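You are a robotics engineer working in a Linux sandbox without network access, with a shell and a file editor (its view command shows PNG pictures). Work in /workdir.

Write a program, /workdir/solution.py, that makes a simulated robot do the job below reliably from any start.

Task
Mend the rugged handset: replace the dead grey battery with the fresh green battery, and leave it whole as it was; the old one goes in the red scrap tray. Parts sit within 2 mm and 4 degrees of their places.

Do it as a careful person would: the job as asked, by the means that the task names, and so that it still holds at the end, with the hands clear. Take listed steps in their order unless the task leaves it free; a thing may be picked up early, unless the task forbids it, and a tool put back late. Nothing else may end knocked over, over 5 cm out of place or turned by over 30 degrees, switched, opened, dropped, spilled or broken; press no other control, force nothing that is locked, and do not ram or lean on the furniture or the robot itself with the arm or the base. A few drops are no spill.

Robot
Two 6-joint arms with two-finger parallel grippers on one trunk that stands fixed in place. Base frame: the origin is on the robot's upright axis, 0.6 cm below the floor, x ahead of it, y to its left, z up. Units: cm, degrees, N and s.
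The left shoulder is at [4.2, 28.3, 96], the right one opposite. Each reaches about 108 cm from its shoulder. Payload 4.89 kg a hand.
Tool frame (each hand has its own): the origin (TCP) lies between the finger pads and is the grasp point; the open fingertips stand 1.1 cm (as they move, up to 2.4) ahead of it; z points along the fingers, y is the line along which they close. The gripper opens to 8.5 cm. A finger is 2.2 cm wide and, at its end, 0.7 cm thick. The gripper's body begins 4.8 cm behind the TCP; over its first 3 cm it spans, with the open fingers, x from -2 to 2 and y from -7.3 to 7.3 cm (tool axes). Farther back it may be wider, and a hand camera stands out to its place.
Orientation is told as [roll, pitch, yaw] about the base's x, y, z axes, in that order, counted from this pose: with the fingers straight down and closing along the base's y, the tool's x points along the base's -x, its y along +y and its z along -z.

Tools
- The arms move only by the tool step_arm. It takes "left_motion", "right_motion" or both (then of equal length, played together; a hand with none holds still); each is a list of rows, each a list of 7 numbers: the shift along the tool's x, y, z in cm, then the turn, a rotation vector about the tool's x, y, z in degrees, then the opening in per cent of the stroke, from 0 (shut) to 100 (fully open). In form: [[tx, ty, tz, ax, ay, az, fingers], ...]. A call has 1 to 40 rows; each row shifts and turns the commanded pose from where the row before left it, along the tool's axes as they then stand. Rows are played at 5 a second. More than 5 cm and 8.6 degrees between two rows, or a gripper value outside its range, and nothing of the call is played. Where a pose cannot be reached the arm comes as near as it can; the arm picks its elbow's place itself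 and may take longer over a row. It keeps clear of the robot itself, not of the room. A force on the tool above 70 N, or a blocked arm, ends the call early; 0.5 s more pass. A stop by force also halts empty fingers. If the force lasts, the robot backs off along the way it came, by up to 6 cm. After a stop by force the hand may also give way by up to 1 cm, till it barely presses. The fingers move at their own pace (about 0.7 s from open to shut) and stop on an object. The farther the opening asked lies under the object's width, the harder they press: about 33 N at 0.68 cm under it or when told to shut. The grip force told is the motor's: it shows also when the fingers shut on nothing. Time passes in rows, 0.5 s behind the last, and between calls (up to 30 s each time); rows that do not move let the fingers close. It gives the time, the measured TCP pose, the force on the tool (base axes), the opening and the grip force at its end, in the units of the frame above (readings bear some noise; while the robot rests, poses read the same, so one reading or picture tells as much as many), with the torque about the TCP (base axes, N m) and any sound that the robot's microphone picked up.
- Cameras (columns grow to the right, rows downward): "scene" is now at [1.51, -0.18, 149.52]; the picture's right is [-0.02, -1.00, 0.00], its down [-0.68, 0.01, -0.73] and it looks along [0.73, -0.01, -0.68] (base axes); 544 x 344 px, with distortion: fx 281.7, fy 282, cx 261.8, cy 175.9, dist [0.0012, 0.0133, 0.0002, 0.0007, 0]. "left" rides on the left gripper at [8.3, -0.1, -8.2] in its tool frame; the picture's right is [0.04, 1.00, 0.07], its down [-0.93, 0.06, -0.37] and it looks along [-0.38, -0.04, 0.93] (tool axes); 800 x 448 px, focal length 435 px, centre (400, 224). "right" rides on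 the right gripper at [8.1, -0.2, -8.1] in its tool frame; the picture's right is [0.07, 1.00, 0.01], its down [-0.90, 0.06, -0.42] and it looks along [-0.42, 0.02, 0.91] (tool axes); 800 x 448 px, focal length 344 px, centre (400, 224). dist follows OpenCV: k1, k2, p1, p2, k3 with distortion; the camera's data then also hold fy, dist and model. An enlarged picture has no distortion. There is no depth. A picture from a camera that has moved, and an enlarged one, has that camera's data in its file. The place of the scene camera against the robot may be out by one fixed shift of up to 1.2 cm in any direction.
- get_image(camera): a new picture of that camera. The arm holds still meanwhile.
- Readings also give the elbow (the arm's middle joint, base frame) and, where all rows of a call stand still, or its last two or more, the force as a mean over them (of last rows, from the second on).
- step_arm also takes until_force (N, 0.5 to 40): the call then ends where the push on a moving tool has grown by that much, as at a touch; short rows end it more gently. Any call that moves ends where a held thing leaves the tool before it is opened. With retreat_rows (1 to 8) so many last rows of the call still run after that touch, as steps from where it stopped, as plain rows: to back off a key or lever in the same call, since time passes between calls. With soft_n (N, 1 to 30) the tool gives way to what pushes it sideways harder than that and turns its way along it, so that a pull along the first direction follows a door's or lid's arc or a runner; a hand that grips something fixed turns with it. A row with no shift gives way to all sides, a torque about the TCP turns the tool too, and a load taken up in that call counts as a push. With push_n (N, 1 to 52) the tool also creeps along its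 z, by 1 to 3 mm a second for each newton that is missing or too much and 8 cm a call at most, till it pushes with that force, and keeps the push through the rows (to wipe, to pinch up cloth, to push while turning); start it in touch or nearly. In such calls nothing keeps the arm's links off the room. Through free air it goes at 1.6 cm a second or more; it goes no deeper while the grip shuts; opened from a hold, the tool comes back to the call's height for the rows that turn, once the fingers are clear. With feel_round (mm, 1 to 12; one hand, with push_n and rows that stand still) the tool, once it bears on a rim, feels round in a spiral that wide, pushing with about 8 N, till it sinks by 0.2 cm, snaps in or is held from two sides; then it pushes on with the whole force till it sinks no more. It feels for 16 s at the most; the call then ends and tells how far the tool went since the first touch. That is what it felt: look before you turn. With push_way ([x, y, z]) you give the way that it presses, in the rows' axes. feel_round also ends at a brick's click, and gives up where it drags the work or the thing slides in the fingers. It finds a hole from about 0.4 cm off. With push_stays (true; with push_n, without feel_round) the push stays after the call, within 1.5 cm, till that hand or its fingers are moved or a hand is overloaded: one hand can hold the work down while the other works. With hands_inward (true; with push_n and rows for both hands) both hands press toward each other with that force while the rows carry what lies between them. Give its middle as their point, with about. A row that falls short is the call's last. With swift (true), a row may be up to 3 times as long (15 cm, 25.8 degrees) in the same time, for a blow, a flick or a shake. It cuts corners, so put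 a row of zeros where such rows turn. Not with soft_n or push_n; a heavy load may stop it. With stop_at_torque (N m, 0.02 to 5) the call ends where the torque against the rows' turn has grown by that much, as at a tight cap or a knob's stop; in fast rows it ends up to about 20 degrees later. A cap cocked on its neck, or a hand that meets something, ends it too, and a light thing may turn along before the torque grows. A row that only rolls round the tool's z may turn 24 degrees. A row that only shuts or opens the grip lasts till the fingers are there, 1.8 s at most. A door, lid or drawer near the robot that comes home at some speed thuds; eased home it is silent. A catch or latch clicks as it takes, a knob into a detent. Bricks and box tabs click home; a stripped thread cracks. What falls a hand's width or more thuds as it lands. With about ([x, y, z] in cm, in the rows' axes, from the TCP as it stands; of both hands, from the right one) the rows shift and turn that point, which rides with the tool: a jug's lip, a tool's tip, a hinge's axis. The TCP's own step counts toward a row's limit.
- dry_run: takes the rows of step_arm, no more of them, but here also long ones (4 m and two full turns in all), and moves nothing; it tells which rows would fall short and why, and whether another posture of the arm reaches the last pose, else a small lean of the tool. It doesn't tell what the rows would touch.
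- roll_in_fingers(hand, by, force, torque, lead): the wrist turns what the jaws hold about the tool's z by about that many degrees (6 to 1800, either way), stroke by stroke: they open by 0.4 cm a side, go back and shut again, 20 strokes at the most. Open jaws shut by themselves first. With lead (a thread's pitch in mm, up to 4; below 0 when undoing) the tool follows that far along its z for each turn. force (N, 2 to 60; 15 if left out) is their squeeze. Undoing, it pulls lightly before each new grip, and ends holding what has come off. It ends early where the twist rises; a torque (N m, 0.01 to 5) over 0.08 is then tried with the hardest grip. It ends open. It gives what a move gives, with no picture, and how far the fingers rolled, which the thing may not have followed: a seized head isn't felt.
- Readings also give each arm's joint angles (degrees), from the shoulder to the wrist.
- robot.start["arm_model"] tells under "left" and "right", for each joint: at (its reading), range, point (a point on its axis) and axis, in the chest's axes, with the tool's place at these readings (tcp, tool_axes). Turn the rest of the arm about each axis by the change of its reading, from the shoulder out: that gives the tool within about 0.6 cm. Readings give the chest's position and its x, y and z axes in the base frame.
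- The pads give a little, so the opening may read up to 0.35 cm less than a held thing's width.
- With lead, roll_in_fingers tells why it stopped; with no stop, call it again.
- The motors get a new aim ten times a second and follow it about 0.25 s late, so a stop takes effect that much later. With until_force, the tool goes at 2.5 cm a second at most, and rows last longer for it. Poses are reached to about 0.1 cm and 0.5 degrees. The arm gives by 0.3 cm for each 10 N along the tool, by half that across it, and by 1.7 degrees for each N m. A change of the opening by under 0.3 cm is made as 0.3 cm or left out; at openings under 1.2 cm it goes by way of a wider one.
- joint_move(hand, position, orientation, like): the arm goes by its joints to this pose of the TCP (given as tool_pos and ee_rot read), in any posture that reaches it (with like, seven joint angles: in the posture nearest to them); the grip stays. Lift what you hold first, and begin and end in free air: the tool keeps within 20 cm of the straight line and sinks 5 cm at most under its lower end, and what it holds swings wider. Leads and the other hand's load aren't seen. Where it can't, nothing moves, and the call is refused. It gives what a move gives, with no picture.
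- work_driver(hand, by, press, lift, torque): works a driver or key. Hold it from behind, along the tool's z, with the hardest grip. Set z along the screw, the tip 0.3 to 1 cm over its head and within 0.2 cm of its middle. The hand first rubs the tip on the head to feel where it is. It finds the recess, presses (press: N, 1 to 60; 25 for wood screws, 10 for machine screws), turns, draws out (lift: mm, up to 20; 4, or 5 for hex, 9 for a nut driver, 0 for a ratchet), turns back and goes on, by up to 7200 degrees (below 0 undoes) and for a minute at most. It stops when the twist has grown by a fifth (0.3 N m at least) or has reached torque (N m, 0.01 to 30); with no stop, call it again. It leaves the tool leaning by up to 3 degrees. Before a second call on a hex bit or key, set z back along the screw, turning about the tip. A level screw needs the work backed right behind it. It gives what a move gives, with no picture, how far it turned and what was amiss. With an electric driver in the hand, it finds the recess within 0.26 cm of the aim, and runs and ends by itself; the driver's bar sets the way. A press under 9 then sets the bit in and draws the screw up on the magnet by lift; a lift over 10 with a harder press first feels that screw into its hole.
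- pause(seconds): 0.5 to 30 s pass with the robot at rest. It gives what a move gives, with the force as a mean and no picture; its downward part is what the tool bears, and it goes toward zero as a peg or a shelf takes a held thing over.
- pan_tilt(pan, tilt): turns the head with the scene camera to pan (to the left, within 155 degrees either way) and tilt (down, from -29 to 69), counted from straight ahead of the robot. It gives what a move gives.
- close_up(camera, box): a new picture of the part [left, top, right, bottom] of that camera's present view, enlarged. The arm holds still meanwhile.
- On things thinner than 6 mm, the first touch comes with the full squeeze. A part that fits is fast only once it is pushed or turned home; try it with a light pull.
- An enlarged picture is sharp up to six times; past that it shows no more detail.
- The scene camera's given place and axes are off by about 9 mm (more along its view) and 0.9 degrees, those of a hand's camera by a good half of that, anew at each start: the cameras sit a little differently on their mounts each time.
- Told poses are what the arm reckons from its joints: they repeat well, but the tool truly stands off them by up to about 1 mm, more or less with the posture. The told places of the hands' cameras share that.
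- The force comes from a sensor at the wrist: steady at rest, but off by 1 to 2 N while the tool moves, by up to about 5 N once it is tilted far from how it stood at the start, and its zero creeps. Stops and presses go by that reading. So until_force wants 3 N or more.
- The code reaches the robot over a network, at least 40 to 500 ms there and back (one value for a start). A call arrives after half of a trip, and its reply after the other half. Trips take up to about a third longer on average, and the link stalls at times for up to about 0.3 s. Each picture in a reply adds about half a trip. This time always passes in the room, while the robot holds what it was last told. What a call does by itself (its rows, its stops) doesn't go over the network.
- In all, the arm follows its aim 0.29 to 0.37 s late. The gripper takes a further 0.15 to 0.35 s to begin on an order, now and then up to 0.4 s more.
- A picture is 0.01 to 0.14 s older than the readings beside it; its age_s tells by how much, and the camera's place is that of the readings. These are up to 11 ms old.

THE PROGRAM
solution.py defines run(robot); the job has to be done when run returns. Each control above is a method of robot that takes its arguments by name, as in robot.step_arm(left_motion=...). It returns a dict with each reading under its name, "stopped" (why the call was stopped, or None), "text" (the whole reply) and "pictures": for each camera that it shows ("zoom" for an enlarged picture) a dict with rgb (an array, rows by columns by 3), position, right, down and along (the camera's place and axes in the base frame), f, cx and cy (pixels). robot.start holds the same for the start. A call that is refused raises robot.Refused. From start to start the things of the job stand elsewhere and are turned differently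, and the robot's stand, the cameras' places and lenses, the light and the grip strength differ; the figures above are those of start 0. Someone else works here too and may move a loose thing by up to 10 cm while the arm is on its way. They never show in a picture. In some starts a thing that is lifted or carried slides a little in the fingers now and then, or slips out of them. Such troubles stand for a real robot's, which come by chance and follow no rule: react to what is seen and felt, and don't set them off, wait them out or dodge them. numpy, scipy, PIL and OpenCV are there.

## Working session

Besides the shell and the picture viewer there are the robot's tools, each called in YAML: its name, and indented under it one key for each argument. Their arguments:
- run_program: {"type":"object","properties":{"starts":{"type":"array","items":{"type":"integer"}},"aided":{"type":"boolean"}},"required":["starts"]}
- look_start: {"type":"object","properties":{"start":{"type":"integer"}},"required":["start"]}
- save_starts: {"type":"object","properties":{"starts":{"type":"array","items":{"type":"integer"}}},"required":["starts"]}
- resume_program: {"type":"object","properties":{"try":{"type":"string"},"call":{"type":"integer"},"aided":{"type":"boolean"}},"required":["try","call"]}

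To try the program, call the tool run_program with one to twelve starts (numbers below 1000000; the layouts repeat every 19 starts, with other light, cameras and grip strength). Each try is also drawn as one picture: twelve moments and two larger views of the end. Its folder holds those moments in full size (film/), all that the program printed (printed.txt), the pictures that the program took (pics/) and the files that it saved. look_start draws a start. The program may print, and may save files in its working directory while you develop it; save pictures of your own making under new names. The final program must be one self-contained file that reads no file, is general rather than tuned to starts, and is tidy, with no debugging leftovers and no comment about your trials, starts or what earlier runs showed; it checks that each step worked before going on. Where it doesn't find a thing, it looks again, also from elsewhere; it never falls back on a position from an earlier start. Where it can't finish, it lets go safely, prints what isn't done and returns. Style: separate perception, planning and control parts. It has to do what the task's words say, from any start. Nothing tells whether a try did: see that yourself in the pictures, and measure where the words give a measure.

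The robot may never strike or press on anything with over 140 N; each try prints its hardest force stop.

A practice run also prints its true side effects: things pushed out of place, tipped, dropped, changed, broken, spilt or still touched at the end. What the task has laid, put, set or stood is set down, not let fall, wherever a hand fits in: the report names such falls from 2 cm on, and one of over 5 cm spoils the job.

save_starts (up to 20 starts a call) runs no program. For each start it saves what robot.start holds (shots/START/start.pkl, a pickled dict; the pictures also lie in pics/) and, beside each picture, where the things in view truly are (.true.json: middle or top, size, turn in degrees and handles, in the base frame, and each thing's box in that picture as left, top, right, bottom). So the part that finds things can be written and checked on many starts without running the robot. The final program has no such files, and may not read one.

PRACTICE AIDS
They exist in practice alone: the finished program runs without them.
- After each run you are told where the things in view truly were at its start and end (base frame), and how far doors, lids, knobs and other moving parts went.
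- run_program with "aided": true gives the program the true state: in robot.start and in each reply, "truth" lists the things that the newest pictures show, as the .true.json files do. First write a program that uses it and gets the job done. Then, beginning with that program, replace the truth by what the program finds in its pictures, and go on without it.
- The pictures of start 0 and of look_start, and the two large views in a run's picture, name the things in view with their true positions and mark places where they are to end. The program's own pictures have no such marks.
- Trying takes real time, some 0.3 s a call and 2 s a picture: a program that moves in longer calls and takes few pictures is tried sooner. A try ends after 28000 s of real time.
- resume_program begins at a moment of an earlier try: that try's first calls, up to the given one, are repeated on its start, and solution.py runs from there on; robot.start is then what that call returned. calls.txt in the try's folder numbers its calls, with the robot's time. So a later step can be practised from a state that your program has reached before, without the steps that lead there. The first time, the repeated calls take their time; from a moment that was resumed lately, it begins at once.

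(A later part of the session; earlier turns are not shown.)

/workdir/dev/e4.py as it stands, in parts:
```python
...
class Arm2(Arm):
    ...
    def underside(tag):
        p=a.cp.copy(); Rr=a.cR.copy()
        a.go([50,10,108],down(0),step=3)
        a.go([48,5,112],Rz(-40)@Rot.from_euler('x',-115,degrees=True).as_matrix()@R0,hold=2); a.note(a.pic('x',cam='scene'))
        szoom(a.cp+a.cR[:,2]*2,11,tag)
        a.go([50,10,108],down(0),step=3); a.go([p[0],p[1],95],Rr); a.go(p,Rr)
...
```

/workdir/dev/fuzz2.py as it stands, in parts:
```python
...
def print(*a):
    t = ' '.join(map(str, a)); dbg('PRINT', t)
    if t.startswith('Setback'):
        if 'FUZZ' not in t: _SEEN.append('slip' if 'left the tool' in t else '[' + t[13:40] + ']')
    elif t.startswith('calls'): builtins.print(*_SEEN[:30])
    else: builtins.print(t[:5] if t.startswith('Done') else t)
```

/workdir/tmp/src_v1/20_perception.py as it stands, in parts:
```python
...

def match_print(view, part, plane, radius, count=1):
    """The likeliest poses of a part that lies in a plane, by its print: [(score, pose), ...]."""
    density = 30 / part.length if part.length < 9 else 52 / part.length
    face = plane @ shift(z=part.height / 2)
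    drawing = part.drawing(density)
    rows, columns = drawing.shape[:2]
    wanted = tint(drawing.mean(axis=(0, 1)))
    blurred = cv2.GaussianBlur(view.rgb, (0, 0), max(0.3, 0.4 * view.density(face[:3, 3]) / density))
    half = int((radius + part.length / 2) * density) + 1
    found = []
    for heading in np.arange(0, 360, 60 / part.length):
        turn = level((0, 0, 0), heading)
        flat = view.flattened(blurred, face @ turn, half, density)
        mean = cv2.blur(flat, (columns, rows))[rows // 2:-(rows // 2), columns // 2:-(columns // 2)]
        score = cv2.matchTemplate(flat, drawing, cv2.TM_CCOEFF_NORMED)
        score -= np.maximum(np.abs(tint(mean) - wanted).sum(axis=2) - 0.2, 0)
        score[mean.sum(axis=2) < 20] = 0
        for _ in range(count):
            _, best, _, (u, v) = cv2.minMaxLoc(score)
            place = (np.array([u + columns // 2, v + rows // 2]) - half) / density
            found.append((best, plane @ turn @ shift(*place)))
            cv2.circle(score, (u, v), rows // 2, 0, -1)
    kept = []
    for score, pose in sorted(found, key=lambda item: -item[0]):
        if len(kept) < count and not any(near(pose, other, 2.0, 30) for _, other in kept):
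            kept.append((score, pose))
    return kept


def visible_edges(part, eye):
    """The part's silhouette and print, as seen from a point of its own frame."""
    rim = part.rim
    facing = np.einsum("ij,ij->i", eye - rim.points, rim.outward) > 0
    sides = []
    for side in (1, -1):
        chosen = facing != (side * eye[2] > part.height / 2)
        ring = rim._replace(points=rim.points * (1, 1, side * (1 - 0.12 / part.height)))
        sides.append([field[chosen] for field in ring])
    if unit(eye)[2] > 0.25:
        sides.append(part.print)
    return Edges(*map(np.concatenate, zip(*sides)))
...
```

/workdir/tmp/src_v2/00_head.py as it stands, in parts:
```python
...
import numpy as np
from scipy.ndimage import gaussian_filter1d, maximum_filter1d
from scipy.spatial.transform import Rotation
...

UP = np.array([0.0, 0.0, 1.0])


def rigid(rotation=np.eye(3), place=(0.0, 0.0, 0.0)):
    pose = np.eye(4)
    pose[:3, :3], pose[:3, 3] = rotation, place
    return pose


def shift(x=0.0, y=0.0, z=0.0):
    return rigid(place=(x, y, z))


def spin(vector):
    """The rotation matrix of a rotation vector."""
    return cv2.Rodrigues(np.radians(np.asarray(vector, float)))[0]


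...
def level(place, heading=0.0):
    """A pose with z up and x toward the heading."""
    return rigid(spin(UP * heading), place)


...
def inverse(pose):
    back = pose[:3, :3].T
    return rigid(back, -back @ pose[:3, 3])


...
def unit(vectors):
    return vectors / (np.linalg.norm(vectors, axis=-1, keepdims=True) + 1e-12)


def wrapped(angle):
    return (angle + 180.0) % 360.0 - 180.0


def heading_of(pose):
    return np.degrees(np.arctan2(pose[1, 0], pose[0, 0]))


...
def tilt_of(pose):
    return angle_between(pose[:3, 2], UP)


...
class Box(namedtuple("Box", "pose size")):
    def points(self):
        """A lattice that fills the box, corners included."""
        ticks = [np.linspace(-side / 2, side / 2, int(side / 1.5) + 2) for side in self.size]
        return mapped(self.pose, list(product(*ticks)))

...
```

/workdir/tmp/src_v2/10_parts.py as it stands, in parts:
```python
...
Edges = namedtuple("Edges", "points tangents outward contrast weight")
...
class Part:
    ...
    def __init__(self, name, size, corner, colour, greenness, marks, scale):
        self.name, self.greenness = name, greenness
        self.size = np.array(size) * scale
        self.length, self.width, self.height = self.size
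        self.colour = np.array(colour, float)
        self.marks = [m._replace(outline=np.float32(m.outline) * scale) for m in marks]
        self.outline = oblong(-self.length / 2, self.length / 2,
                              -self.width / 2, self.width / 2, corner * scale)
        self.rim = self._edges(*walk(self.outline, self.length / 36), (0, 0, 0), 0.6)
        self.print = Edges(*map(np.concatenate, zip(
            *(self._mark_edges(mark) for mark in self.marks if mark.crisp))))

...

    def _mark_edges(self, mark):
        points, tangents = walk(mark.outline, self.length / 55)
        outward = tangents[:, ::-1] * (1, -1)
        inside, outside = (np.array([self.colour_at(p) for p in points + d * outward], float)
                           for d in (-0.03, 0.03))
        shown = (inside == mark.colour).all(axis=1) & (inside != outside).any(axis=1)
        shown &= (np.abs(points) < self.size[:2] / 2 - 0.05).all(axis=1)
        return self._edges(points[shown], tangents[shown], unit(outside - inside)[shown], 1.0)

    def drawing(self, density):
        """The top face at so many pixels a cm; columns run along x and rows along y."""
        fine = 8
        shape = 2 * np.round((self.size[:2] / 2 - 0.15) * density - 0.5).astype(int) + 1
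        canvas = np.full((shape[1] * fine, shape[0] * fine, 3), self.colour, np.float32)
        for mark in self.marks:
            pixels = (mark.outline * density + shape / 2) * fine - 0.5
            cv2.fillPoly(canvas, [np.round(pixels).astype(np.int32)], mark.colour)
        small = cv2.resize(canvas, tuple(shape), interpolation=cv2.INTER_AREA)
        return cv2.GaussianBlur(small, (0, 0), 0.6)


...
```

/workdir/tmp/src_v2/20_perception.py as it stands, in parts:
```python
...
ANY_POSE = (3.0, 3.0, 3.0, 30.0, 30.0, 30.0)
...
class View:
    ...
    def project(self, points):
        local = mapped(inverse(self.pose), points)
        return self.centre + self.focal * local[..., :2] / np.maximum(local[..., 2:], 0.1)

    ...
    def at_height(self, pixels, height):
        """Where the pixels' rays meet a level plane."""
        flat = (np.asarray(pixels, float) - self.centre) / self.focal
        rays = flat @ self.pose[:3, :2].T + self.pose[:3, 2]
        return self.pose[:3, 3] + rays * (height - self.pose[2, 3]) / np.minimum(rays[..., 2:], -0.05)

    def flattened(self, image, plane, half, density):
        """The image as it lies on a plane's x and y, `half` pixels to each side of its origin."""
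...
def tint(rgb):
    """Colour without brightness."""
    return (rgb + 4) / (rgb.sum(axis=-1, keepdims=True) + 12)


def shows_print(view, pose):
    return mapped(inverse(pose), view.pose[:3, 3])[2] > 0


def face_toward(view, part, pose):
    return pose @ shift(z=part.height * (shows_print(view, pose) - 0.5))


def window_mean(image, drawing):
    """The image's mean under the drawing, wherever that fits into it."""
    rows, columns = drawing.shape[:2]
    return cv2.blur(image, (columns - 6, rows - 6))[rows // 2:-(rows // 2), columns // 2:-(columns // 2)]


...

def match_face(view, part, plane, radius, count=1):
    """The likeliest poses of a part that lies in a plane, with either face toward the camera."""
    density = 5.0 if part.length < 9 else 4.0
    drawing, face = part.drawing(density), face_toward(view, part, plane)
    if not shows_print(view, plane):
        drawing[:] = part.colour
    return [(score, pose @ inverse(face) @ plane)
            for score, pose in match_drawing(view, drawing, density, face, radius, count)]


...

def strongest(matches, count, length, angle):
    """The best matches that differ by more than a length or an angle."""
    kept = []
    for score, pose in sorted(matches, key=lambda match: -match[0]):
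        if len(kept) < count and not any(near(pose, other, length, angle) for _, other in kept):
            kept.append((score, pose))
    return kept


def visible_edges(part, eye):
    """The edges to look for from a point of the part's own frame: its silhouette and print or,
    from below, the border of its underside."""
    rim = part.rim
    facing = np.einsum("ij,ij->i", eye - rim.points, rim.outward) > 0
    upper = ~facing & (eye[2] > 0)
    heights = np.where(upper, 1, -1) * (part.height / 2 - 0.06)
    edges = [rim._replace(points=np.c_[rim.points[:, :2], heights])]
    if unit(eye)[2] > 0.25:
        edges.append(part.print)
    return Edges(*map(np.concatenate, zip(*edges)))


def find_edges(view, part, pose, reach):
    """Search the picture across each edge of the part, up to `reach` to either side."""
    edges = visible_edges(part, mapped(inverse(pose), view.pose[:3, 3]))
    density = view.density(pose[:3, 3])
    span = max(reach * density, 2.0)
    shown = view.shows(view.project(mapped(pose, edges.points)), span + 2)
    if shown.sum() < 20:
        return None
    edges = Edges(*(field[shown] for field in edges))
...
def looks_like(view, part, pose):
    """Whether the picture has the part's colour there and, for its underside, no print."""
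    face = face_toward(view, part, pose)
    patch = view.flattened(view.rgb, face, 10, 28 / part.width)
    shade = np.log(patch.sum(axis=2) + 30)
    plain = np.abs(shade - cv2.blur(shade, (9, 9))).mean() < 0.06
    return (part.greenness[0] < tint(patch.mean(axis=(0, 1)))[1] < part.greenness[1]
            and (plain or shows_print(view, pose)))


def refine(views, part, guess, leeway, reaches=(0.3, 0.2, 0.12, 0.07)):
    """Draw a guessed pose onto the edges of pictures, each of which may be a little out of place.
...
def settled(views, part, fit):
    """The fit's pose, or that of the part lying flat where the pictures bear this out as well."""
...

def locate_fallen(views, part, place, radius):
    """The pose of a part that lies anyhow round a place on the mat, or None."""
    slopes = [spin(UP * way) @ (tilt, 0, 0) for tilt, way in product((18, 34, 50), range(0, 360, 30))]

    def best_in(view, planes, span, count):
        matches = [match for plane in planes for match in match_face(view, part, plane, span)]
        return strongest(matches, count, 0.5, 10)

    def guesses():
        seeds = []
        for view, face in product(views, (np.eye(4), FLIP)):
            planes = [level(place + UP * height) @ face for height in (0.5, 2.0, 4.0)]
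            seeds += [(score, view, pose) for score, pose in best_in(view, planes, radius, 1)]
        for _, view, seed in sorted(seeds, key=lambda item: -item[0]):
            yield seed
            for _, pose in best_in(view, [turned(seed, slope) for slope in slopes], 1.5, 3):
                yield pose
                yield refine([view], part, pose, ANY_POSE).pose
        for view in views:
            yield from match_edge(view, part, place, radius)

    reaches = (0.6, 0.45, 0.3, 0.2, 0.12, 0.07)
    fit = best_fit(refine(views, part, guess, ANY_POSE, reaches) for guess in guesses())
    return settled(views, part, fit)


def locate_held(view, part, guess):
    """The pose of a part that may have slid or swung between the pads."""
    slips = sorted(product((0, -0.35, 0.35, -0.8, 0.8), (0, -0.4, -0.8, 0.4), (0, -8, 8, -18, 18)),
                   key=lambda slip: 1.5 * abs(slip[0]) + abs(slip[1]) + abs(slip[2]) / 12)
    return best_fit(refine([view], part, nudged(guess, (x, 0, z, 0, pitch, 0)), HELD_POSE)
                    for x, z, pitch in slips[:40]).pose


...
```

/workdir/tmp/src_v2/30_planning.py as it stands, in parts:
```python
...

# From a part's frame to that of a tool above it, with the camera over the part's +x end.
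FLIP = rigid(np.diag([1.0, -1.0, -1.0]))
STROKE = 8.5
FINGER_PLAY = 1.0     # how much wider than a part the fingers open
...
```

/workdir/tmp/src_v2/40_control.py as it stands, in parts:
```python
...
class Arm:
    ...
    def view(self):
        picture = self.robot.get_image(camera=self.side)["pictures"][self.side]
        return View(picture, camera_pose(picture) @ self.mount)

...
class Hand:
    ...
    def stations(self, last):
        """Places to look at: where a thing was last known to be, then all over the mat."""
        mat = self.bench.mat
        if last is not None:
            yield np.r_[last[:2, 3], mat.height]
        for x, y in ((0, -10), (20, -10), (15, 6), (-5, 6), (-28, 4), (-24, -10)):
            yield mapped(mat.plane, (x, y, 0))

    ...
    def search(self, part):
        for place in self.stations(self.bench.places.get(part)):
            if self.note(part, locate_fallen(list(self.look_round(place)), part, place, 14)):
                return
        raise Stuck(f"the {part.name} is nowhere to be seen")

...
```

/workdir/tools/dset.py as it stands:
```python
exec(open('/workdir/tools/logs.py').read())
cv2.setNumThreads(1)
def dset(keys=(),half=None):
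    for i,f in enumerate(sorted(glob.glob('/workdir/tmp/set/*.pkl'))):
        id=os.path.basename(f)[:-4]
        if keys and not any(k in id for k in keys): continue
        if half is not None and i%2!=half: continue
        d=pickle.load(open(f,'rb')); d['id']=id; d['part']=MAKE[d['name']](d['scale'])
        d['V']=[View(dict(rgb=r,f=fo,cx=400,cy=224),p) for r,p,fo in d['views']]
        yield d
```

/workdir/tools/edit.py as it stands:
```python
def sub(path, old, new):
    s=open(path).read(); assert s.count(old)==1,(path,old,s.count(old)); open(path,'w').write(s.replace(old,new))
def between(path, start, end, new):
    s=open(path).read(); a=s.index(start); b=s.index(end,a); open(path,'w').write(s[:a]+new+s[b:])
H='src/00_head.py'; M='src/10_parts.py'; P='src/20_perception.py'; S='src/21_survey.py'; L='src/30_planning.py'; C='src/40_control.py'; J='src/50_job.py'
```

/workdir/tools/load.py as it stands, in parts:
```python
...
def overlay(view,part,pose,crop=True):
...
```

```bash
cd /workdir && cat > tmp/sweep.py <<'EOF'
from numpy.lib.stride_tricks import sliding_window_view
def evidence(view, part, slack):
    """Eight maps of the edges near each pixel, one for each direction, and one of the part's colour."""
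    rgb = cv2.GaussianBlur(view.rgb, (0, 0), 1.0)
    across, down = (cv2.Sobel(np.log(rgb + 12), -1, *way) for way in ((1, 0), (0, 1)))
    slopes = np.array([np.linalg.norm(np.cos(a) * down - np.sin(a) * across, axis=2)
                       for a in np.arange(8, dtype=np.float32) * np.pi / 8])
    alike = np.float32(np.clip(K['c0'] - np.abs(tint(rgb) - tint(part.colour)).sum(axis=2) / (K['c1'] + K['c2'] * np.ptp(tint(part.colour))), 0, 1))
    edges = np.tanh(K['gain'] * np.maximum(slopes - K['cross'] * np.roll(slopes, 4, axis=0) - K['floor'], 0)) * cv2.dilate(alike, np.ones((5, 5)))
    reach = cv2.getStructuringElement(cv2.MORPH_ELLIPSE, (int(2 * slack) | 1,) * 2)
    edges = np.array([cv2.GaussianBlur(cv2.dilate(edge, reach), (0, 0), slack / 2) for edge in edges])
    return [*(edges - K['clutter'] * edges.mean(axis=0)), alike * K['cw']]

def attitudes():
    count = 90
    tilts = np.degrees(np.arccos(1 - np.arange(count) / (count - 1)))
    return np.array([spin(spin(UP * 137.5 * k) @ (tilt, 0, 0)) @ spin(UP * turn)
                     for (k, tilt), turn in product(enumerate(tilts), range(0, 180, 10))])

def wireframe(part):
    """points on a box's edges; their directions; normals of the two faces"""
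    pts, tan, n1, n2 = [], [], [], []
    E = np.eye(3)
    for a, n in enumerate((6, 4, 1)):
        b, c = (a + 1) % 3, (a + 2) % 3
        for t, sb, sc in product((np.arange(n) + .5) / n - .5, (-1, 1), (-1, 1)):
            pts.append((t * E[a] + sb * E[b] / 2 + sc * E[c] / 2) * part.size); tan.append(E[a]); n1.append(sb * E[b]); n2.append(sc * E[c])
    return map(np.array, (pts, tan, n1, n2))

def sweep(views, part, place, count):
    R = attitudes(); pts, tan, n1, n2 = wireframe(part)
    inner = np.array(list(product((-.35, 0, .35), (-.3, .3), (0,)))) * part.size
    density = K['dens'] / part.length; tile = int(3 * density + .5); margin = int(.9 * part.length * density)
    maps = [evidence(v, part, K['slack'] * part.length * v.density(place)) for v in views]
    found = []
    for offset in product((-6, 0, 6), (-6, 0, 6), (0.7, 1.8, 2.9, 4.0)):
        middle = place + offset
        Rs = R[np.abs(R[:, 2]) @ part.size / 2 < offset[2] + .7]
        total = 0
        for v, ms in zip(views, maps):
            flat = np.array([v.flattened(m, level(middle), tile + margin, density) for m in ms])
            windows = sliding_window_view(np.int8(100 * flat), (2 * tile + 1,) * 2, axis=(1, 2))
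            eye = (v.pose[:3, 3] - middle) @ Rs + 1e-6
            sil = np.nonzero((eye @ n1.T) * (eye @ n2.T) < 0)[1].reshape(len(Rs), -1)
            local = np.concatenate([pts[sil], np.broadcast_to(inner, (len(Rs), 6, 3))], axis=1)
            world = middle + local @ Rs.transpose(0, 2, 1)
            px = v.project(world)
            d = v.project(world[:, :-6] + .01 * tan[sil] @ Rs.transpose(0, 2, 1)) - px[:, :-6]
            bins = np.c_[np.round(np.arctan2(d[..., 1], d[..., 0]) * 8 / np.pi).astype(int) % 8, np.full((len(Rs), 6), 8)]
            cells = np.clip(np.round((v.at_height(px, middle[2]) - middle) * density).astype(int) + margin, 0, 2 * margin)
            total = total + windows[bins.T, cells[..., 1].T, cells[..., 0].T].sum(axis=0, dtype=np.int16)
        total = total.reshape(len(Rs), -1); best = total.max(axis=1)
        for k in np.argsort(-best)[:count]:
            row, col = divmod(total[k].argmax(), 2 * tile + 1)
            found.append((best[k] / 8400, rigid(Rs[k], middle + ((col - tile) / density, (row - tile) / density, 0))))
    return strongest(found, count, 1.0, 18)
K=dict(c0=2,c1=.1,c2=.5,gain=2.5,cross=1.5,floor=.08,clutter=.4,cw=1,dens=18,slack=.04)
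EOF
cat > tools/t14.py <<'EOF'
exec(open('/workdir/tools/dset.py').read()); exec(open('/workdir/tmp/sweep.py').read())
half=int(sys.argv[1]) if sys.argv[1] in '01' else None
for a in sys.argv[2:]:
    if '=' in a: K[a.split('=')[0]]=float(a.split('=')[1])
keys=[a for a in sys.argv[2:] if '=' not in a]
for d in dset(keys,half):
    t=time.time(); c=sweep(d['V'],d['part'],d['place'],20); t=time.time()-t
    fold=lambda a:min(a,180-a)
    ok=[i for i,(s,p) in enumerate(c) if np.linalg.norm(p[:3,3]-d['true'][0])<d['part'].length/6 and abs(fold(tilt_of(p))-fold(d['true'][2]))<15]
    print(d['id'],d['name'][0],d['true'][2],'%.1fs'%t,'rank',ok[0] if ok else 99,'top %.2f'%c[0][0],'ok %.2f'%(c[ok[0]][0] if ok else 0),'dtop %.1f'%np.linalg.norm(c[0][1][:3,3]-d['true'][0]),flush=True)
EOF
export OMP_NUM_THREADS=1 OPENBLAS_NUM_THREADS=1; ls tmp/set | grep -E "021_(38|50)|018_25|019_31"; python3 tools/t14.py x 021_38 021_50 018_25 019_31 017_25
```

```text
018_25_116.pkl
018_25_157.pkl
018_25_200.pkl
018_25_220.pkl
018_25_59.pkl
018_25_95.pkl
019_31_129.pkl
019_31_175.pkl
019_31_226.pkl
019_31_270.pkl
021_38_59.pkl
021_38_80.pkl
021_50_59.pkl
017_25_144 f 28.0 1.1s rank 0 top 0.76 ok 0.76 dtop 0.1
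017_25_257 f 90.0 1.1s rank 1 top 0.69 ok 0.69 dtop 1.1
017_25_59 d 36.0 1.1s rank 1 top 0.75 ok 0.74 dtop 6.3
017_25_80 d 33.0 1.1s rank 99 top 0.78 ok 0.00 dtop 9.3
018_25_116 d 26.0 1.1s rank 0 top 0.71 ok 0.71 dtop 0.4
018_25_157 f 15.0 1.1s rank 0 top 0.78 ok 0.78 dtop 0.6
018_25_200 f 33.0 1.1s rank 0 top 0.75 ok 0.75 dtop 0.3
018_25_220 f 100.0 1.1s rank 0 top 0.69 ok 0.69 dtop 0.6
018_25_59 d 26.0 1.1s rank 13 top 0.77 ok 0.75 dtop 5.8
018_25_95 d 0.0 1.1s rank 4 top 0.78 ok 0.76 dtop 12.1
019_31_129 c 30.0 0.5s rank 0 top 0.80 ok 0.80 dtop 0.3
019_31_175 c 24.0 0.5s rank 0 top 0.74 ok 0.74 dtop 0.4
019_31_226 c 22.0 0.5s rank 0 top 0.77 ok 0.77 dtop 0.4
019_31_270 c 50.0 0.5s rank 0 top 0.74 ok 0.74 dtop 0.4
021_38_59 d 0.0 1.2s rank 6 top 0.79 ok 0.77 dtop 9.2
021_38_80 d 53.0 1.2s rank 5 top 0.78 ok 0.77 dtop 4.9
021_50_59 d 30.0 1.1s rank 99 top 0.79 ok 0.00 dtop 6.8
```

```bash
cd /workdir && python3 - <<'EOF'
exec(open('tools/edit.py').read())
sub('tmp/sweep.py','''    edges = np.tanh(''','''    light = rgb.max(axis=2)
    alike *= np.clip((light / np.median(light) - K['b0']) / K['b1'], 0, 1)
    edges = np.tanh(''')
sub('tmp/sweep.py','K=dict(','K=dict(b0=.5,b1=.5,')
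EOF
cat > tools/t14.sh <<'EOF'
#!/bin/bash
export OMP_NUM_THREADS=1 OPENBLAS_NUM_THREADS=1
python3 tools/t14.py 0 "$@" > tmp/o1 & python3 tools/t14.py 1 "$@" > tmp/o2; wait
cat tmp/o1 tmp/o2 | sort > tmp/o; echo "$@" $(awk '{n++; a+=$6==0; b+=$6<3; c+=$6<10; d+=$6<99} END{print n,a,b,c,d}' tmp/o)
EOF
chmod +x tools/t14.sh; tools/t14.sh; awk '$6>2' tmp/o
```

```text
130 99 117 126 128
016_20_4 d 29 1.2s rank 18 top 0.61 ok 0.57 dtop 11.8
016_20_6 f 17 1.2s rank 99 top 0.54 ok 0.00 dtop 21.9
016_24_11 f 25 1.0s rank 8 top 0.53 ok 0.50 dtop 1.7
016_32_2 d 39 1.2s rank 13 top 0.68 ok 0.61 dtop 10.4
017_25_257 f 90.0 1.0s rank 4 top 0.62 ok 0.56 dtop 1.1
018_25_59 d 26.0 1.0s rank 6 top 0.70 ok 0.69 dtop 7.6
018_28_160 f 2.0 1.2s rank 5 top 0.71 ok 0.64 dtop 0.2
018_28_180 f 0.0 1.1s rank 4 top 0.69 ok 0.65 dtop 0.2
021_50_59 d 30.0 1.1s rank 9 top 0.75 ok 0.66 dtop 8.8
021_51_59 d 32.0 1.1s rank 5 top 0.72 ok 0.69 dtop 10.4
021_51_80 d 19.0 1.1s rank 4 top 0.70 ok 0.67 dtop 10.6
021_56_121 f 14.0 1.0s rank 9 top 0.59 ok 0.56 dtop 1.2
021_56_80 d 33.0 1.0s rank 99 top 0.64 ok 0.00 dtop 7.8
```

```bash
cd /workdir && for a in "cw=2" "clutter=0.8" "gain=5" "b0=0.6 b1=0.2" "slack=0.03 dens=24" "floor=0.04 gain=5 cross=2.5"; do tools/t14.sh $a; done
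```

```text
cw=2 130 38 56 71 84
clutter=0.8 130 101 115 120 125
gain=5 130 97 114 121 124
b0=0.6 b1=0.2 130 104 120 127 129
slack=0.03 dens=24 130 97 120 126 127
floor=0.04 gain=5 cross=2.5 130 102 117 123 127
```

```bash
cd /workdir && sed -i 's/b0=.5,b1=.5/b0=.6,b1=.2/' tmp/sweep.py && for a in "cross=2.5" "gain=1.5" "c1=0.07 c2=0.6" "cw=0.5" "slack=0.033 dens=24 cross=2.2 clutter=0.5"; do tools/t14.sh $a; done; awk '$6>2' tmp/o
```

```text
cross=2.5 130 107 122 128 128
gain=1.5 130 103 123 128 129
c1=0.07 c2=0.6 130 104 121 128 129
cw=0.5 130 106 122 128 129
slack=0.033 dens=24 cross=2.2 clutter=0.5 130 105 125 128 128
016_20_6 f 17 1.3s rank 99 top 0.54 ok 0.00 dtop 13.0
016_32_2 d 39 1.3s rank 99 top 0.66 ok 0.00 dtop 11.7
021_50_59 d 30.0 1.3s rank 3 top 0.68 ok 0.64 dtop 8.8
021_51_59 d 32.0 1.3s rank 9 top 0.72 ok 0.69 dtop 11.6
021_51_80 d 19.0 1.4s rank 5 top 0.72 ok 0.69 dtop 11.4
```

```bash
cd /workdir && python3 - <<'EOF'
exec(open('tools/edit.py').read())
between(P,'def window_mean(','def strongest(','''def match_print(view, part, plane, radius, count=1):
    """The likeliest poses of a part that lies in a plane, near its origin: [(score, pose), ...]."""
    if not shows_print(view, plane):
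        return []
    density = 5.0 if part.length < 9 else 4.0
    drawing, face = part.drawing(density), plane @ shift(z=part.height / 2)
    wanted = tint(drawing.mean(axis=(0, 1)))
    blur = max(0.3, 0.4 * view.density(face[:3, 3]) / density)
    image = cv2.GaussianBlur(view.rgb, (0, 0), blur)
    rows, columns = (side // 2 for side in drawing.shape[:2])
    half = int(radius * density) + columns + 2
    found = []
    for heading in np.arange(0, 360, 125 / columns):
        turn = level((0, 0, 0), heading)
        flat = view.flattened(image, face @ turn, half, density)
        colour = cv2.blur(flat, (2 * columns - 5, 2 * rows - 5))[rows:-rows, columns:-columns]
        score = cv2.matchTemplate(flat, drawing, cv2.TM_CCOEFF_NORMED)
        score -= np.maximum(np.abs(tint(colour) - wanted).sum(axis=2) - 0.2, 0)
        score[colour.sum(axis=2) < 20] = 0
        for _ in range(count):
            _, best, _, corner = cv2.minMaxLoc(score)
            offset = (np.add(corner, (columns, rows)) - half) / density
            found.append((best, plane @ turn @ shift(*offset)))
            cv2.circle(score, corner, rows, 0, -1)
    return strongest(found, count, 2.0, 30)


def evidence(view, part, slack):
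    """Maps that say where a part may be: eight of the edges of its colour within `slack` pixels,
    one for each direction, and a ninth of the colour itself."""
    rgb = cv2.GaussianBlur(view.rgb, (0, 0), 1.0)
    light, wanted = rgb.max(axis=2), tint(part.colour)
    alike = np.clip(2 - np.abs(tint(rgb) - wanted).sum(axis=2) / (0.1 + np.ptp(wanted) / 2), 0, 1)
    alike = np.float32(alike * np.clip(5 * light / np.median(light) - 3, 0, 1))
    across, down = (cv2.Sobel(np.log(rgb + 12), -1, *way) for way in ((1, 0), (0, 1)))
    slopes = np.float32([np.linalg.norm(np.cos(angle) * down - np.sin(angle) * across, axis=2)
                         for angle in np.arange(8) * np.pi / 8])
    edges = np.tanh(2 * np.maximum(slopes - 2.2 * np.roll(slopes, 4, axis=0) - 0.08, 0))
    edges *= cv2.dilate(alike, np.ones((5, 5)))
    spot = cv2.getStructuringElement(cv2.MORPH_ELLIPSE, (int(2 * slack) | 1,) * 2)
    edges = np.array([cv2.GaussianBlur(cv2.dilate(e, spot), (0, 0), slack / 2) for e in edges])
    return [*(edges - edges.mean(axis=0) / 2), 0.7 * alike]


def silhouettes(view, part, place, attitudes):
    """For a part at a place, in each attitude: pixels on its outline and inside it, and the map of
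    evidence that each of them belongs to."""
    points, tangents, *faces = part.wireframe()
    eyes = (view.pose[:3, 3] - place) @ attitudes
    turning = (eyes @ faces[0].T > 0) != (eyes @ faces[1].T > 0)
    outline = np.nonzero(turning)[1].reshape(len(attitudes), -1)
    inside = np.array(list(product((-0.35, 0, 0.35), (-0.3, 0.3), (0,)))) * part.size
    pixels, ahead, inner = (view.project(place + local @ attitudes.transpose(0, 2, 1)) for local in (
        points[outline], (points + 0.01 * tangents)[outline], inside))
    directions = np.round(np.angle((ahead - pixels) @ (1, 1j)) * 8 / np.pi).astype(int) % 8
    return np.hstack([pixels, inner]), np.hstack([directions, np.full(inner.shape[:2], 8)])


def match_shape(views, part, place, count):
    """The likeliest poses of a part's bare shape round a place on the mat, in any attitude."""
    tilts = np.degrees(np.arccos(np.linspace(1, 0, 90)))
    every = np.array([spin(spin(UP * 137.5 * k) @ (tilt, 0, 0)) @ spin(UP * turn)
                      for (k, tilt), turn in product(enumerate(tilts), range(0, 180, 10))])
    density = 24 / part.length
    tile, border = round(3 * density), 22
    maps = [evidence(view, part, 0.8 * view.density(place) / density) for view in views]
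    found = []
    for x, y, height in product((-9, -3, 3, 9), (-9, -3, 3, 9), (0.7, 1.8, 2.9, 4.0)):
        middle, scores = place + (x, y, height), 0
        attitudes = every[np.abs(every[:, 2]) @ part.size / 2 < height + 0.7]
        for view, layers in zip(views, maps):
            flat = [100 * view.flattened(m, level(middle), tile + border, density) for m in layers]
            windows = sliding_window_view(np.int8(flat), (2 * tile + 1,) * 2, axis=(1, 2))
            pixels, layer = silhouettes(view, part, middle, attitudes)
            cells = np.round((view.at_height(pixels, middle[2]) - middle) * density) + border
            columns, rows, _ = np.clip(cells, 0, 2 * border).astype(int).T
            scores += windows[layer.T, rows, columns].sum(axis=0, dtype=np.int16)
        for k in np.argsort(-scores.max(axis=(1, 2)))[:count]:
            _, best, _, cell = cv2.minMaxLoc(scores[k])
            offset = np.subtract(cell, tile) / density
            found.append((best, shift(*offset) @ rigid(attitudes[k], middle)))
    return strongest(found, count, 1.0, 18)


''')
sub(P,'''def face_toward(view, part, pose):
    return pose @ shift(z=part.height * (shows_print(view, pose) - 0.5))


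''','')
sub(P,'''    face = face_toward(view, part, pose)
''','''    face = pose @ shift(z=part.height * (shows_print(view, pose) - 0.5))
''')
between(P,'def locate_fallen(','def locate_held(','''def locate_fallen(views, part, place):
    """The pose of a part that lies anyhow round a place on the mat, or None."""
    def guesses():
        for view in views:
            plane = level(place + UP * part.height / 2)
            yield from (pose for _, pose in match_print(view, part, plane, 20))
        for _, pose in match_shape(views, part, place, 14):
            for face, turn in product((np.eye(4), FLIP), (0, 180)):
                yield pose @ face @ level((0, 0, 0), turn)

    reaches = (0.6, 0.45, 0.3, 0.2, 0.12, 0.07)
    fit = best_fit(refine(views, part, guess, ANY_POSE, reaches) for guess in guesses())
    return settled(views, part, fit)


''')
for f in (P,L):
    s=open(f).read().replace('match_face','match_print'); open(f,'w').write(s)
sub(C,'part, place, 14)','part, place)')
sub(C,'((0, -10), (20, -10), (15, 6), (-5, 6), (-28, 4), (-24, -10))','((0, 0), (0, -16), (18, -16), (18, 2), (-20, 2), (-20, -16), (-36, -6))')
sub(H,'from scipy.ndimage','from numpy.lib.stride_tricks import sliding_window_view\nfrom scipy.ndimage')
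sub(M,'''    def drawing(self''','''    def wireframe(self):
        """Points on the twelve edges of its box, their tangents, and the normals of their faces."""
        rows = []
        for axis, count in enumerate((6, 4, 1)):
            along, first, second = np.roll(np.eye(3), -axis, axis=0)
            for share, a, b in product((np.arange(count) + 0.5) / count - 0.5, (-1, 1), (-1, 1)):
                point = (share * along + (a * first + b * second) / 2) * self.size
                rows.append((point, along, a * first, b * second))
        return np.array(rows).transpose(1, 0, 2)

    def drawing(self''')
sub(L,'''# From a part's frame to that of a tool above it, with the camera over the part's +x end.
FLIP = rigid(np.diag([1.0, -1.0, -1.0]))
''','')
sub(H,'''UP = np.array([0.0, 0.0, 1.0])
''','''UP = np.array([0.0, 0.0, 1.0])
# Turns a part over; also leads from a part's frame to that of a tool above it.
FLIP = np.diag([1.0, -1.0, -1.0, 1.0])
''')
EOF
cat > tools/t15.py <<'EOF'
exec(open('/workdir/tools/dset.py').read())
_best=best_fit
def best_fit(fits):
    global seen
    seen=[]
    def it():
        for f in fits: seen.append(f); yield f
    return _best(it())
half=int(sys.argv[1]) if sys.argv[1] in '01' else None
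for d in dset(sys.argv[2:],half):
    t=time.time(); p=locate_fallen(d['V'],d['part'],d['place']); t=time.time()-t
    c,yaw,tilt=d['true']
    wrong=max([f.support for f in seen if np.linalg.norm(f.pose[:3,3]-c)>1.5],default=0)
    e=(9,99,99) if p is None else (np.linalg.norm(p[:3,3]-c),abs(tilt_of(p)-tilt),abs(wrapped(heading_of(p)-yaw)) if tilt<80 else abs(wrapped(2*(heading_of(p)-yaw)))/2)
    print(d['id'],d['name'][0],tilt,'%.1fs'%t,'%.2f %.0f %.0f'%e,'sup %.2f n%d wrong %.2f'%(max(f.support for f in seen),len(seen),wrong),flush=True)
EOF
export OMP_NUM_THREADS=1 OPENBLAS_NUM_THREADS=1; python3 tools/t15.py 0 > tmp/o1 & python3 tools/t15.py 1 > tmp/o2; wait; cat tmp/o1 tmp/o2 | sort > tmp/o; wc -l < tmp/o; awk '$5>0.3||$6>3||$7>4||$9<0.7||$12>0.45' tmp/o
```

```text
130
016_20_6 f 17 5.8s 20.75 73 90 sup 0.65 n59 wrong 0.65
016_24_0 d 26 4.2s 0.04 0 0 sup 0.87 n25 wrong 0.57
016_24_11 f 25 5.7s 0.03 1 0 sup 0.75 n59 wrong 0.48
016_26_1 f 0 6.7s 0.05 0 0 sup 0.79 n59 wrong 0.46
016_32_2 d 39 6.5s 9.00 99 99 sup 0.56 n59 wrong 0.56
017_21_77 d 14.0 6.7s 0.06 0 1 sup 0.80 n59 wrong 0.71
017_21_98 d 33.0 6.8s 0.06 0 1 sup 0.76 n59 wrong 0.64
017_23_121 f 22.0 6.7s 0.08 2 0 sup 0.77 n59 wrong 0.54
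017_25_257 f 90.0 6.3s 0.14 0 1 sup 0.75 n59 wrong 0.58
018_25_220 f 100.0 6.1s 0.63 21 0 sup 0.64 n59 wrong 0.57
018_25_59 d 26.0 6.1s 0.12 0 0 sup 0.76 n59 wrong 0.68
018_25_95 d 0.0 6.2s 0.11 0 0 sup 0.71 n59 wrong 0.67
019_31_226 c 22.0 2.7s 0.02 0 1 sup 0.84 n5 wrong 0.54
021_38_80 d 53.0 6.1s 1.28 48 12 sup 0.63 n59 wrong 0.61
021_42_125 f 0.0 6.1s 0.07 0 1 sup 0.68 n59 wrong 0.47
021_42_165 f 12.0 5.7s 0.05 0 1 sup 0.77 n59 wrong 0.49
021_45_121 f 90.0 5.8s 0.47 1 0 sup 0.62 n59 wrong 0.55
021_45_80 d 0.0 6.0s 0.15 0 0 sup 0.71 n59 wrong 0.63
021_50_59 d 30.0 5.4s 0.10 1 0 sup 0.82 n53 wrong 0.68
021_56_121 f 14.0 6.5s 9.00 99 99 sup 0.50 n59 wrong 0.36
```

```bash
cd /workdir && cat > tools/t16.py <<'EOF'
exec(open('/workdir/tools/t15.py').read().split('half=')[0])
rows=[]
for d in dset(sys.argv[1:]):
    locate_fallen(d['V'],d['part'],d['place']); c=d['true'][0]
    w=max([f for f in seen if np.linalg.norm(f.pose[:3,3]-c)>1.0],key=lambda f:f.support)
    r=max([f for f in seen if np.linalg.norm(f.pose[:3,3]-c)<=1.0],key=lambda f:f.support,default=w)
    print(d['id'],'wrong',(inverse(d['home'])@w.pose)[:3,3],'t%.0f %.2f'%(tilt_of(w.pose),w.support),'right t%.0f %.2f'%(tilt_of(r.pose),r.support))
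    rows.append(np.hstack([cv2.resize(overlay(v,d['part'],f.pose),(230,230)) for f in (w,r) for v in d['V']]))
cv2.imwrite('/workdir/tmp/a.png',np.vstack(rows))
EOF
python3 tools/t16.py 016_20_6 017_21_77 018_25_220 021_38_80 021_45_121 021_56_121
```

```text
016_20_6 wrong [-15.62 -19.26  -0.5 ] t90 0.65 right t90 0.65
017_21_77 wrong [-6.06 15.36 -5.69] t121 0.71 right t14 0.80
018_25_220 wrong [ 2.04 10.96  0.22] t117 0.57 right t112 0.64
021_38_80 wrong [-4.36  3.13 -1.32] t101 0.63 right t54 0.60
021_45_121 wrong [-4.04 -6.61 -0.19] t89 0.55 right t89 0.62
021_56_121 wrong [11.64 -3.88 -2.84] t1 0.36 right t18 0.50
```

View /workdir/tmp/a.png

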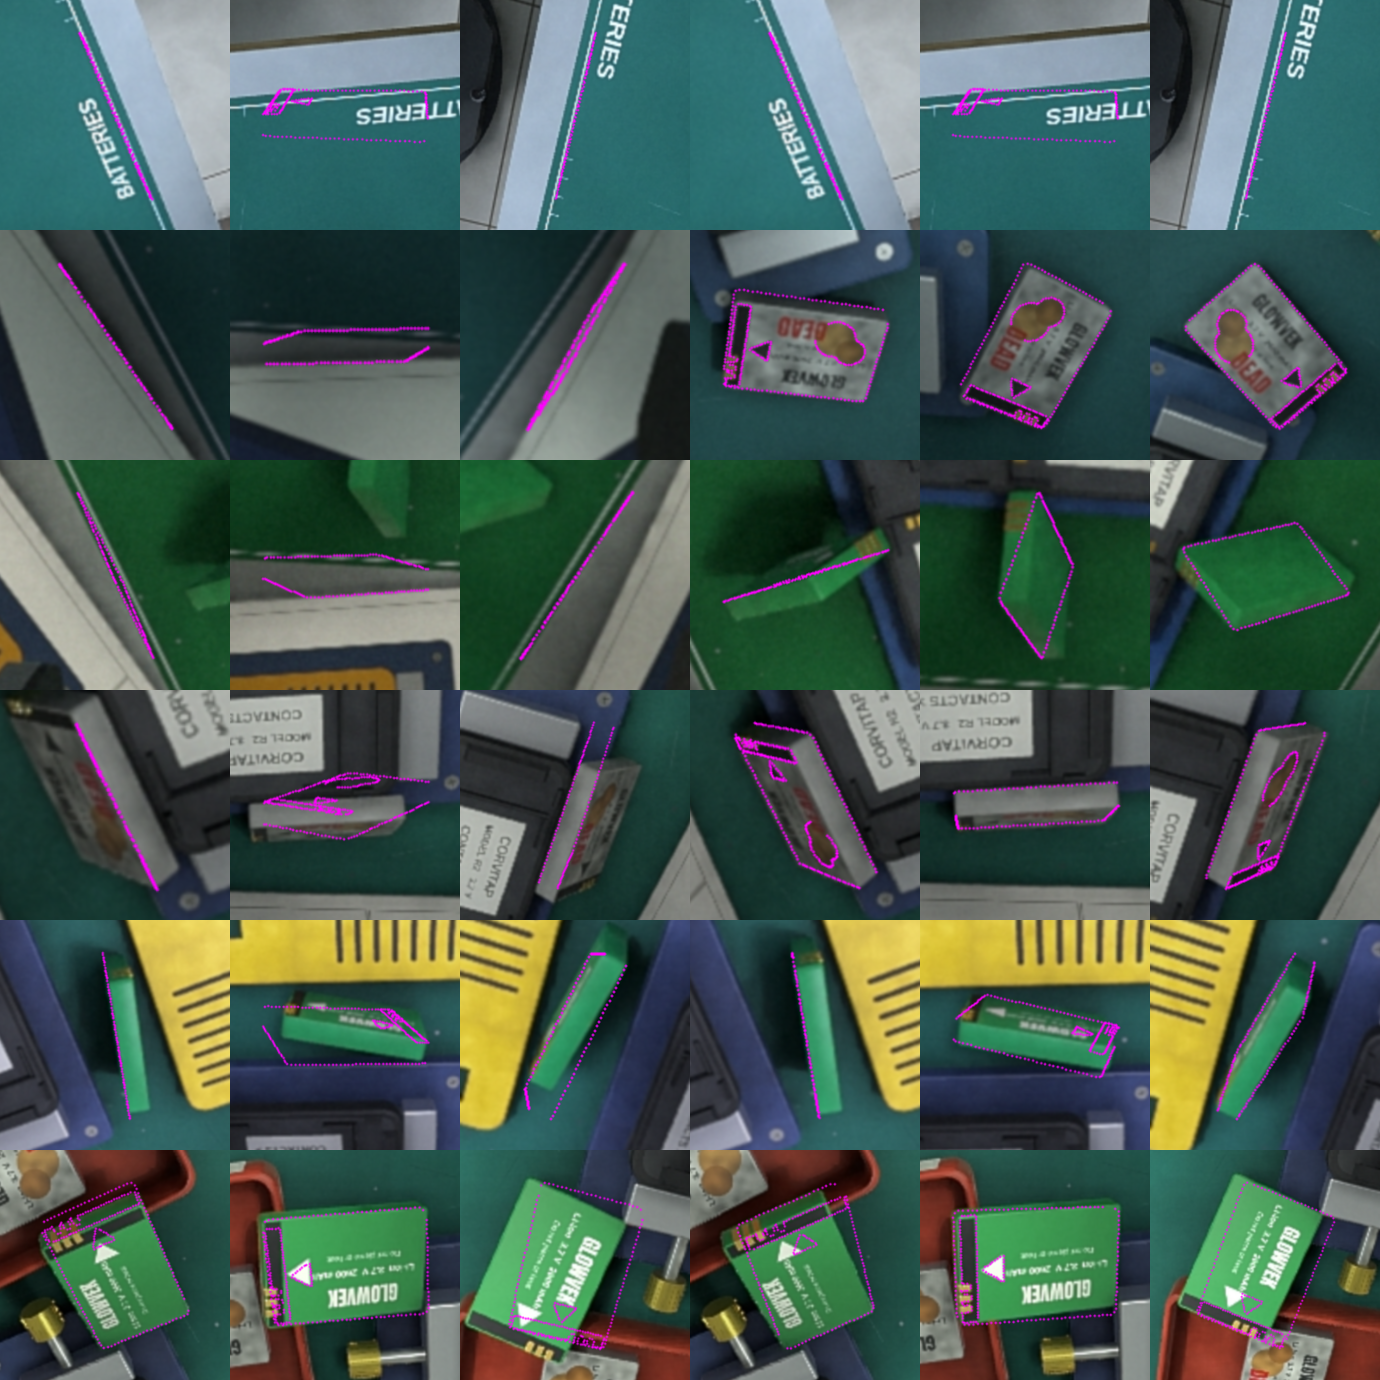

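```bash
cd /workdir && python3 - <<'EOF'
exec(open('tools/edit.py').read())
between(P,'def visible_edges(','def find_edges(','''def visible_edges(part, eye):
    """The edges to look for from a point of the part's own frame. Of a side that is seen at a
    graze only one border counts: the outer one, or that of the plain underside."""
    rim, sights = part.rim, unit(eye - part.rim.points)
    facing = np.einsum("ij,ij->i", sights, rim.outward)
    broadside = np.abs(np.einsum("ij,ij->i", sights, rim.tangents)) < 0.95
    upper = (facing > 0.6) | ((facing <= 0) & (eye[2] > 0))
    lower = (facing > 0) | (eye[2] <= 0)
    edges = [part.print] if unit(eye)[2] > 0.4 else []
    for chosen, side in ((upper & broadside, 1), (lower & broadside, -1)):
        border = rim._replace(points=(rim.points - 0.06 * UP) * (1, 1, side))
        edges.append(Edges(*(field[chosen] for field in border)))
    if abs(unit(eye)[2]) < 0.6:
        edges.append(Edges(*(field[part.corners.outward @ unit(eye) > -0.5] for field in part.corners)))
    return Edges(*map(np.concatenate, zip(*edges)))


''')
sub(M,'''        self.print = Edges(''','''        self.corners = self._corner_edges()
        self.print = Edges(''')
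sub(M,'''    def _mark_edges(self''','''    def _corner_edges(self):
        heights = np.linspace(-0.3, 0.3, 5) * self.height
        points = np.array([(*corner, z) for corner, z in product(self.outline[3::7], heights)])
        return Edges(points, np.tile(UP, (20, 1)), unit(np.sign(points) * (1, 1, 0)),
                     np.zeros((20, 3)), np.full(20, 0.6))

    def _mark_edges(self''')
EOF
cat > tools/t15.sh <<'EOF'
export OMP_NUM_THREADS=1 OPENBLAS_NUM_THREADS=1; python3 tools/t15.py 0 > tmp/o1 & python3 tools/t15.py 1 > tmp/o2; wait; cat tmp/o1 tmp/o2 | sort > tmp/o; wc -l < tmp/o; awk '$5>0.3||$6>3||$7>4||$9<0.7||$12>0.45' tmp/o
EOF
bash tools/t15.sh
```

```text
130
016_20_6 f 17 5.8s 9.00 99 99 sup 0.51 n59 wrong 0.51
016_24_0 d 26 4.0s 0.04 0 0 sup 0.87 n25 wrong 0.46
016_32_2 d 39 6.3s 9.00 99 99 sup 0.50 n59 wrong 0.50
017_21_77 d 14.0 6.7s 0.06 0 1 sup 0.80 n59 wrong 0.57
017_21_98 d 33.0 6.8s 0.06 0 1 sup 0.76 n59 wrong 0.56
017_25_257 f 90.0 5.5s 1.22 29 1 sup 0.68 n59 wrong 0.43
018_25_220 f 100.0 5.8s 9.00 99 99 sup 0.61 n59 wrong 0.34
018_25_59 d 26.0 5.6s 9.00 99 99 sup 0.59 n59 wrong 0.59
018_25_95 d 0.0 6.0s 0.11 0 0 sup 0.71 n59 wrong 0.52
019_31_226 c 22.0 2.5s 0.03 0 0 sup 0.83 n5 wrong 0.54
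021_38_80 d 53.0 6.0s 0.65 50 179 sup 0.68 n59 wrong 0.57
021_42_125 f 0.0 6.0s 0.07 0 1 sup 0.68 n59 wrong 0.46
021_42_165 f 12.0 6.0s 0.05 0 1 sup 0.77 n59 wrong 0.54
021_45_121 f 90.0 6.2s 0.14 0 0 sup 0.68 n59 wrong 0.47
021_45_80 d 0.0 6.4s 0.15 0 0 sup 0.71 n59 wrong 0.47
021_50_59 d 30.0 6.3s 0.10 1 0 sup 0.78 n59 wrong 0.53
021_54_122 f 90.0 6.1s 9.00 99 99 sup 0.60 n59 wrong 0.48
021_56_121 f 14.0 5.9s 9.00 99 99 sup 0.50 n59 wrong 0.36
```

```bash
cd /workdir && python3 - <<'EOF'
exec(open('tools/edit.py').read())
between(P,'def silhouettes(','def match_shape(','''def silhouettes(view, part, places, attitudes):
    """For a part at each place and attitude: pixels on its outline and inside it, and the map of
    evidence that each of them belongs to."""
    points, tangents, *faces = part.wireframe()
    places = places.reshape(-1, 1, 3)
    eyes = ((view.pose[:3, 3] - places) @ attitudes)[:, 0]
    turning = (eyes @ faces[0].T > 0) != (eyes @ faces[1].T > 0)
    outline = np.nonzero(turning)[1].reshape(len(attitudes), -1)
    inside = np.array(list(product((-0.35, 0, 0.35), (-0.3, 0.3), (0,)))) * part.size
    pixels, ahead, inner = (
        view.project(places + local @ attitudes.transpose(0, 2, 1))
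        for local in (points[outline], (points + 0.01 * tangents)[outline], inside))
    directions = np.round(np.angle((ahead - pixels) @ (1, 1j)) * 8 / np.pi).astype(int) % 8
    return np.hstack([pixels, inner]), np.hstack([directions, np.full(inner.shape[:2], 8)])


def polished(views, maps, part, pose):
    """The score and pose at which ever smaller jiggles of a pose find the most evidence."""
    dice = np.random.default_rng(0)
    for spread in 0.7 ** np.arange(7):
        jiggles = np.r_[np.zeros((1, 6)), dice.normal(0, spread, (200, 6))]
        places = pose[:3, 3] + jiggles[:, :3] * (0.2, 0.2, 0.5)
        attitudes = pose[:3, :3] @ Rotation.from_rotvec(0.15 * jiggles[:, 3:]).as_matrix()
        scores = 0
        for view, layers in zip(views, maps):
            pixels, layer = silhouettes(view, part, places, attitudes)
            columns, rows = np.clip(np.round(pixels), 0, view.shape - 1).astype(int).T
            scores += layers[layer.T, rows, columns].mean(axis=0)
        pose = rigid(attitudes[scores.argmax()], places[scores.argmax()])
    return scores.max(), pose


''')
sub(P,'''    return [*(edges - edges.mean(axis=0) / 2), 0.7 * alike]''','''    return np.array([*(edges - edges.mean(axis=0) / 2), 0.7 * alike])''')
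sub(P,'''def match_shape(views, part, place, count):''','''def match_shape(views, part, place, count=40):''')
sub(P,'''    return strongest(found, count, 1.0, 18)
''','''    maps = [evidence(view, part, 0.5 * view.density(place) / density) for view in views]
    found = [polished(views, maps, part, pose) for _, pose in strongest(found, count, 1.0, 18)]
    return strongest(found, 8, 0.4, 8)
''')
sub(P,'match_shape(views, part, place, 14)','match_shape(views, part, place)')
sub(P,'reaches = (0.6, 0.45, 0.3, 0.2, 0.12, 0.07)','reaches = (0.4, 0.3, 0.2, 0.12, 0.07)')
EOF
bash tools/t15.sh
```

```text
130
016_20_6 f 17 5.1s 9.00 99 99 sup 0.52 n35 wrong 0.36
016_24_0 d 26 5.4s 9.00 99 99 sup 0.52 n35 wrong 0.52
016_24_11 f 25 5.3s 9.00 99 99 sup 0.52 n35 wrong 0.45
016_24_7 f 33 5.2s 9.00 99 99 sup 0.51 n35 wrong 0.31
016_26_0 d 161 5.4s 9.00 99 99 sup 0.61 n35 wrong 0.42
016_32_0 d 0 5.5s 0.13 0 0 sup 0.72 n35 wrong 0.54
016_32_2 d 39 5.4s 9.00 99 99 sup 0.61 n35 wrong 0.61
017_21_59 d 14.0 5.4s 0.10 1 1 sup 0.78 n35 wrong 0.54
017_21_77 d 14.0 5.2s 0.06 0 1 sup 0.80 n35 wrong 0.58
017_21_98 d 33.0 5.4s 0.06 0 1 sup 0.76 n35 wrong 0.50
017_25_257 f 90.0 5.6s 1.22 29 1 sup 0.69 n35 wrong 0.36
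018_25_59 d 26.0 5.5s 9.00 99 99 sup 0.47 n35 wrong 0.47
018_25_95 d 0.0 5.5s 0.11 0 0 sup 0.71 n35 wrong 0.46
019_31_226 c 22.0 3.4s 0.03 0 0 sup 0.83 n5 wrong 0.55
019_33_156 c 36.0 4.7s 0.06 0 0 sup 0.68 n35 wrong 0.17
021_38_80 d 53.0 5.4s 0.13 1 180 sup 0.68 n35 wrong 0.59
021_42_125 f 0.0 5.7s 0.07 0 1 sup 0.68 n35 wrong 0.00
021_45_121 f 90.0 5.3s 0.15 0 0 sup 0.69 n35 wrong 0.35
021_50_59 d 30.0 5.6s 0.10 1 0 sup 0.78 n35 wrong 0.51
021_54_122 f 90.0 5.7s 9.00 99 99 sup 0.60 n35 wrong 0.48
021_54_162 f 39.0 5.8s 9.00 99 99 sup 0.50 n35 wrong 0.00
021_56_121 f 14.0 5.3s 9.00 99 99 sup 0.50 n35 wrong 0.31
```

```bash
cd /workdir && cat > tools/t17.py <<'EOF'
exec(open('/workdir/tools/t15.py').read().split('half=')[0])
rows=[]
for d in dset(sys.argv[1:]):
    c=d['true'][0]; ms=match_shape(d['V'],d['part'],d['place'])
    print(d['id'],d['true'],'z %.1f'%(c[2]-d['mat']))
    for s,p in ms[:3]: print('   %.2f'%s,p[:3,3]-c,'t%.0f h%.0f'%(tilt_of(p),heading_of(p)))
    row=[cv2.resize(overlay(v,d['part'],ms[0][1]),(230,230)) for v in d['V']]
    for v in d['V']:
        e=evidence(v,d['part'],1.7); v.rgb=np.clip(np.dstack([e[:8].max(0)*1.5,e[8]*.7,e[8]*0]),0,1)*255; row.append(cv2.resize(overlay(v,d['part'],ms[0][1]),(230,230)))
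    rows.append(np.hstack(row))
cv2.imwrite('/workdir/tmp/a.png',np.vstack(rows))
EOF
python3 tools/t17.py 016_24_7 021_54_162 017_25_257 021_54_122 021_56_121
```

```text
016_24_7 ([59.8, -12.1, 76.7], -142.0, 33) z 2.4
   1.87 [0.07 0.19 0.21] t47 h34
   1.76 [0.16 0.38 0.3 ] t49 h30
   1.75 [ 0.37  0.33 -0.21] t49 h33
017_25_257 ([70.9, -7.3, 75.2], -108.0, 90.0) z 2.1
   1.81 [ 1.   -0.36  0.11] t60 h73
   1.78 [ 0.27 -0.17 -0.14] t85 h71
   1.78 [ 0.2  -0.16  0.03] t95 h72
021_54_122 ([47.2, 15.0, 74.9], -80.0, 90.0) z 1.8
   2.23 [ 0.02  0.02 -0.03] t90 h100
   2.22 [ 0.01  0.02 -0.03] t90 h101
   1.99 [ 0.05  0.43 -0.18] t90 h100
021_54_162 ([47.1, 17.0, 74.5], -79.0, 39.0) z 1.4
   2.22 [-0.07 -0.02  0.  ] t49 h101
   1.85 [-0.2  -0.08  0.34] t42 h97
   1.69 [0.64 0.87 0.51] t81 h86
021_56_121 ([67.6, -1.5, 76.5], -105.0, 14.0) z 2.6
   1.53 [-0.   -0.04  0.11] t27 h71
   1.53 [ 0.05 -0.07 -0.15] t26 h72
   1.53 [-0.05  0.32  0.88] t41 h66
```

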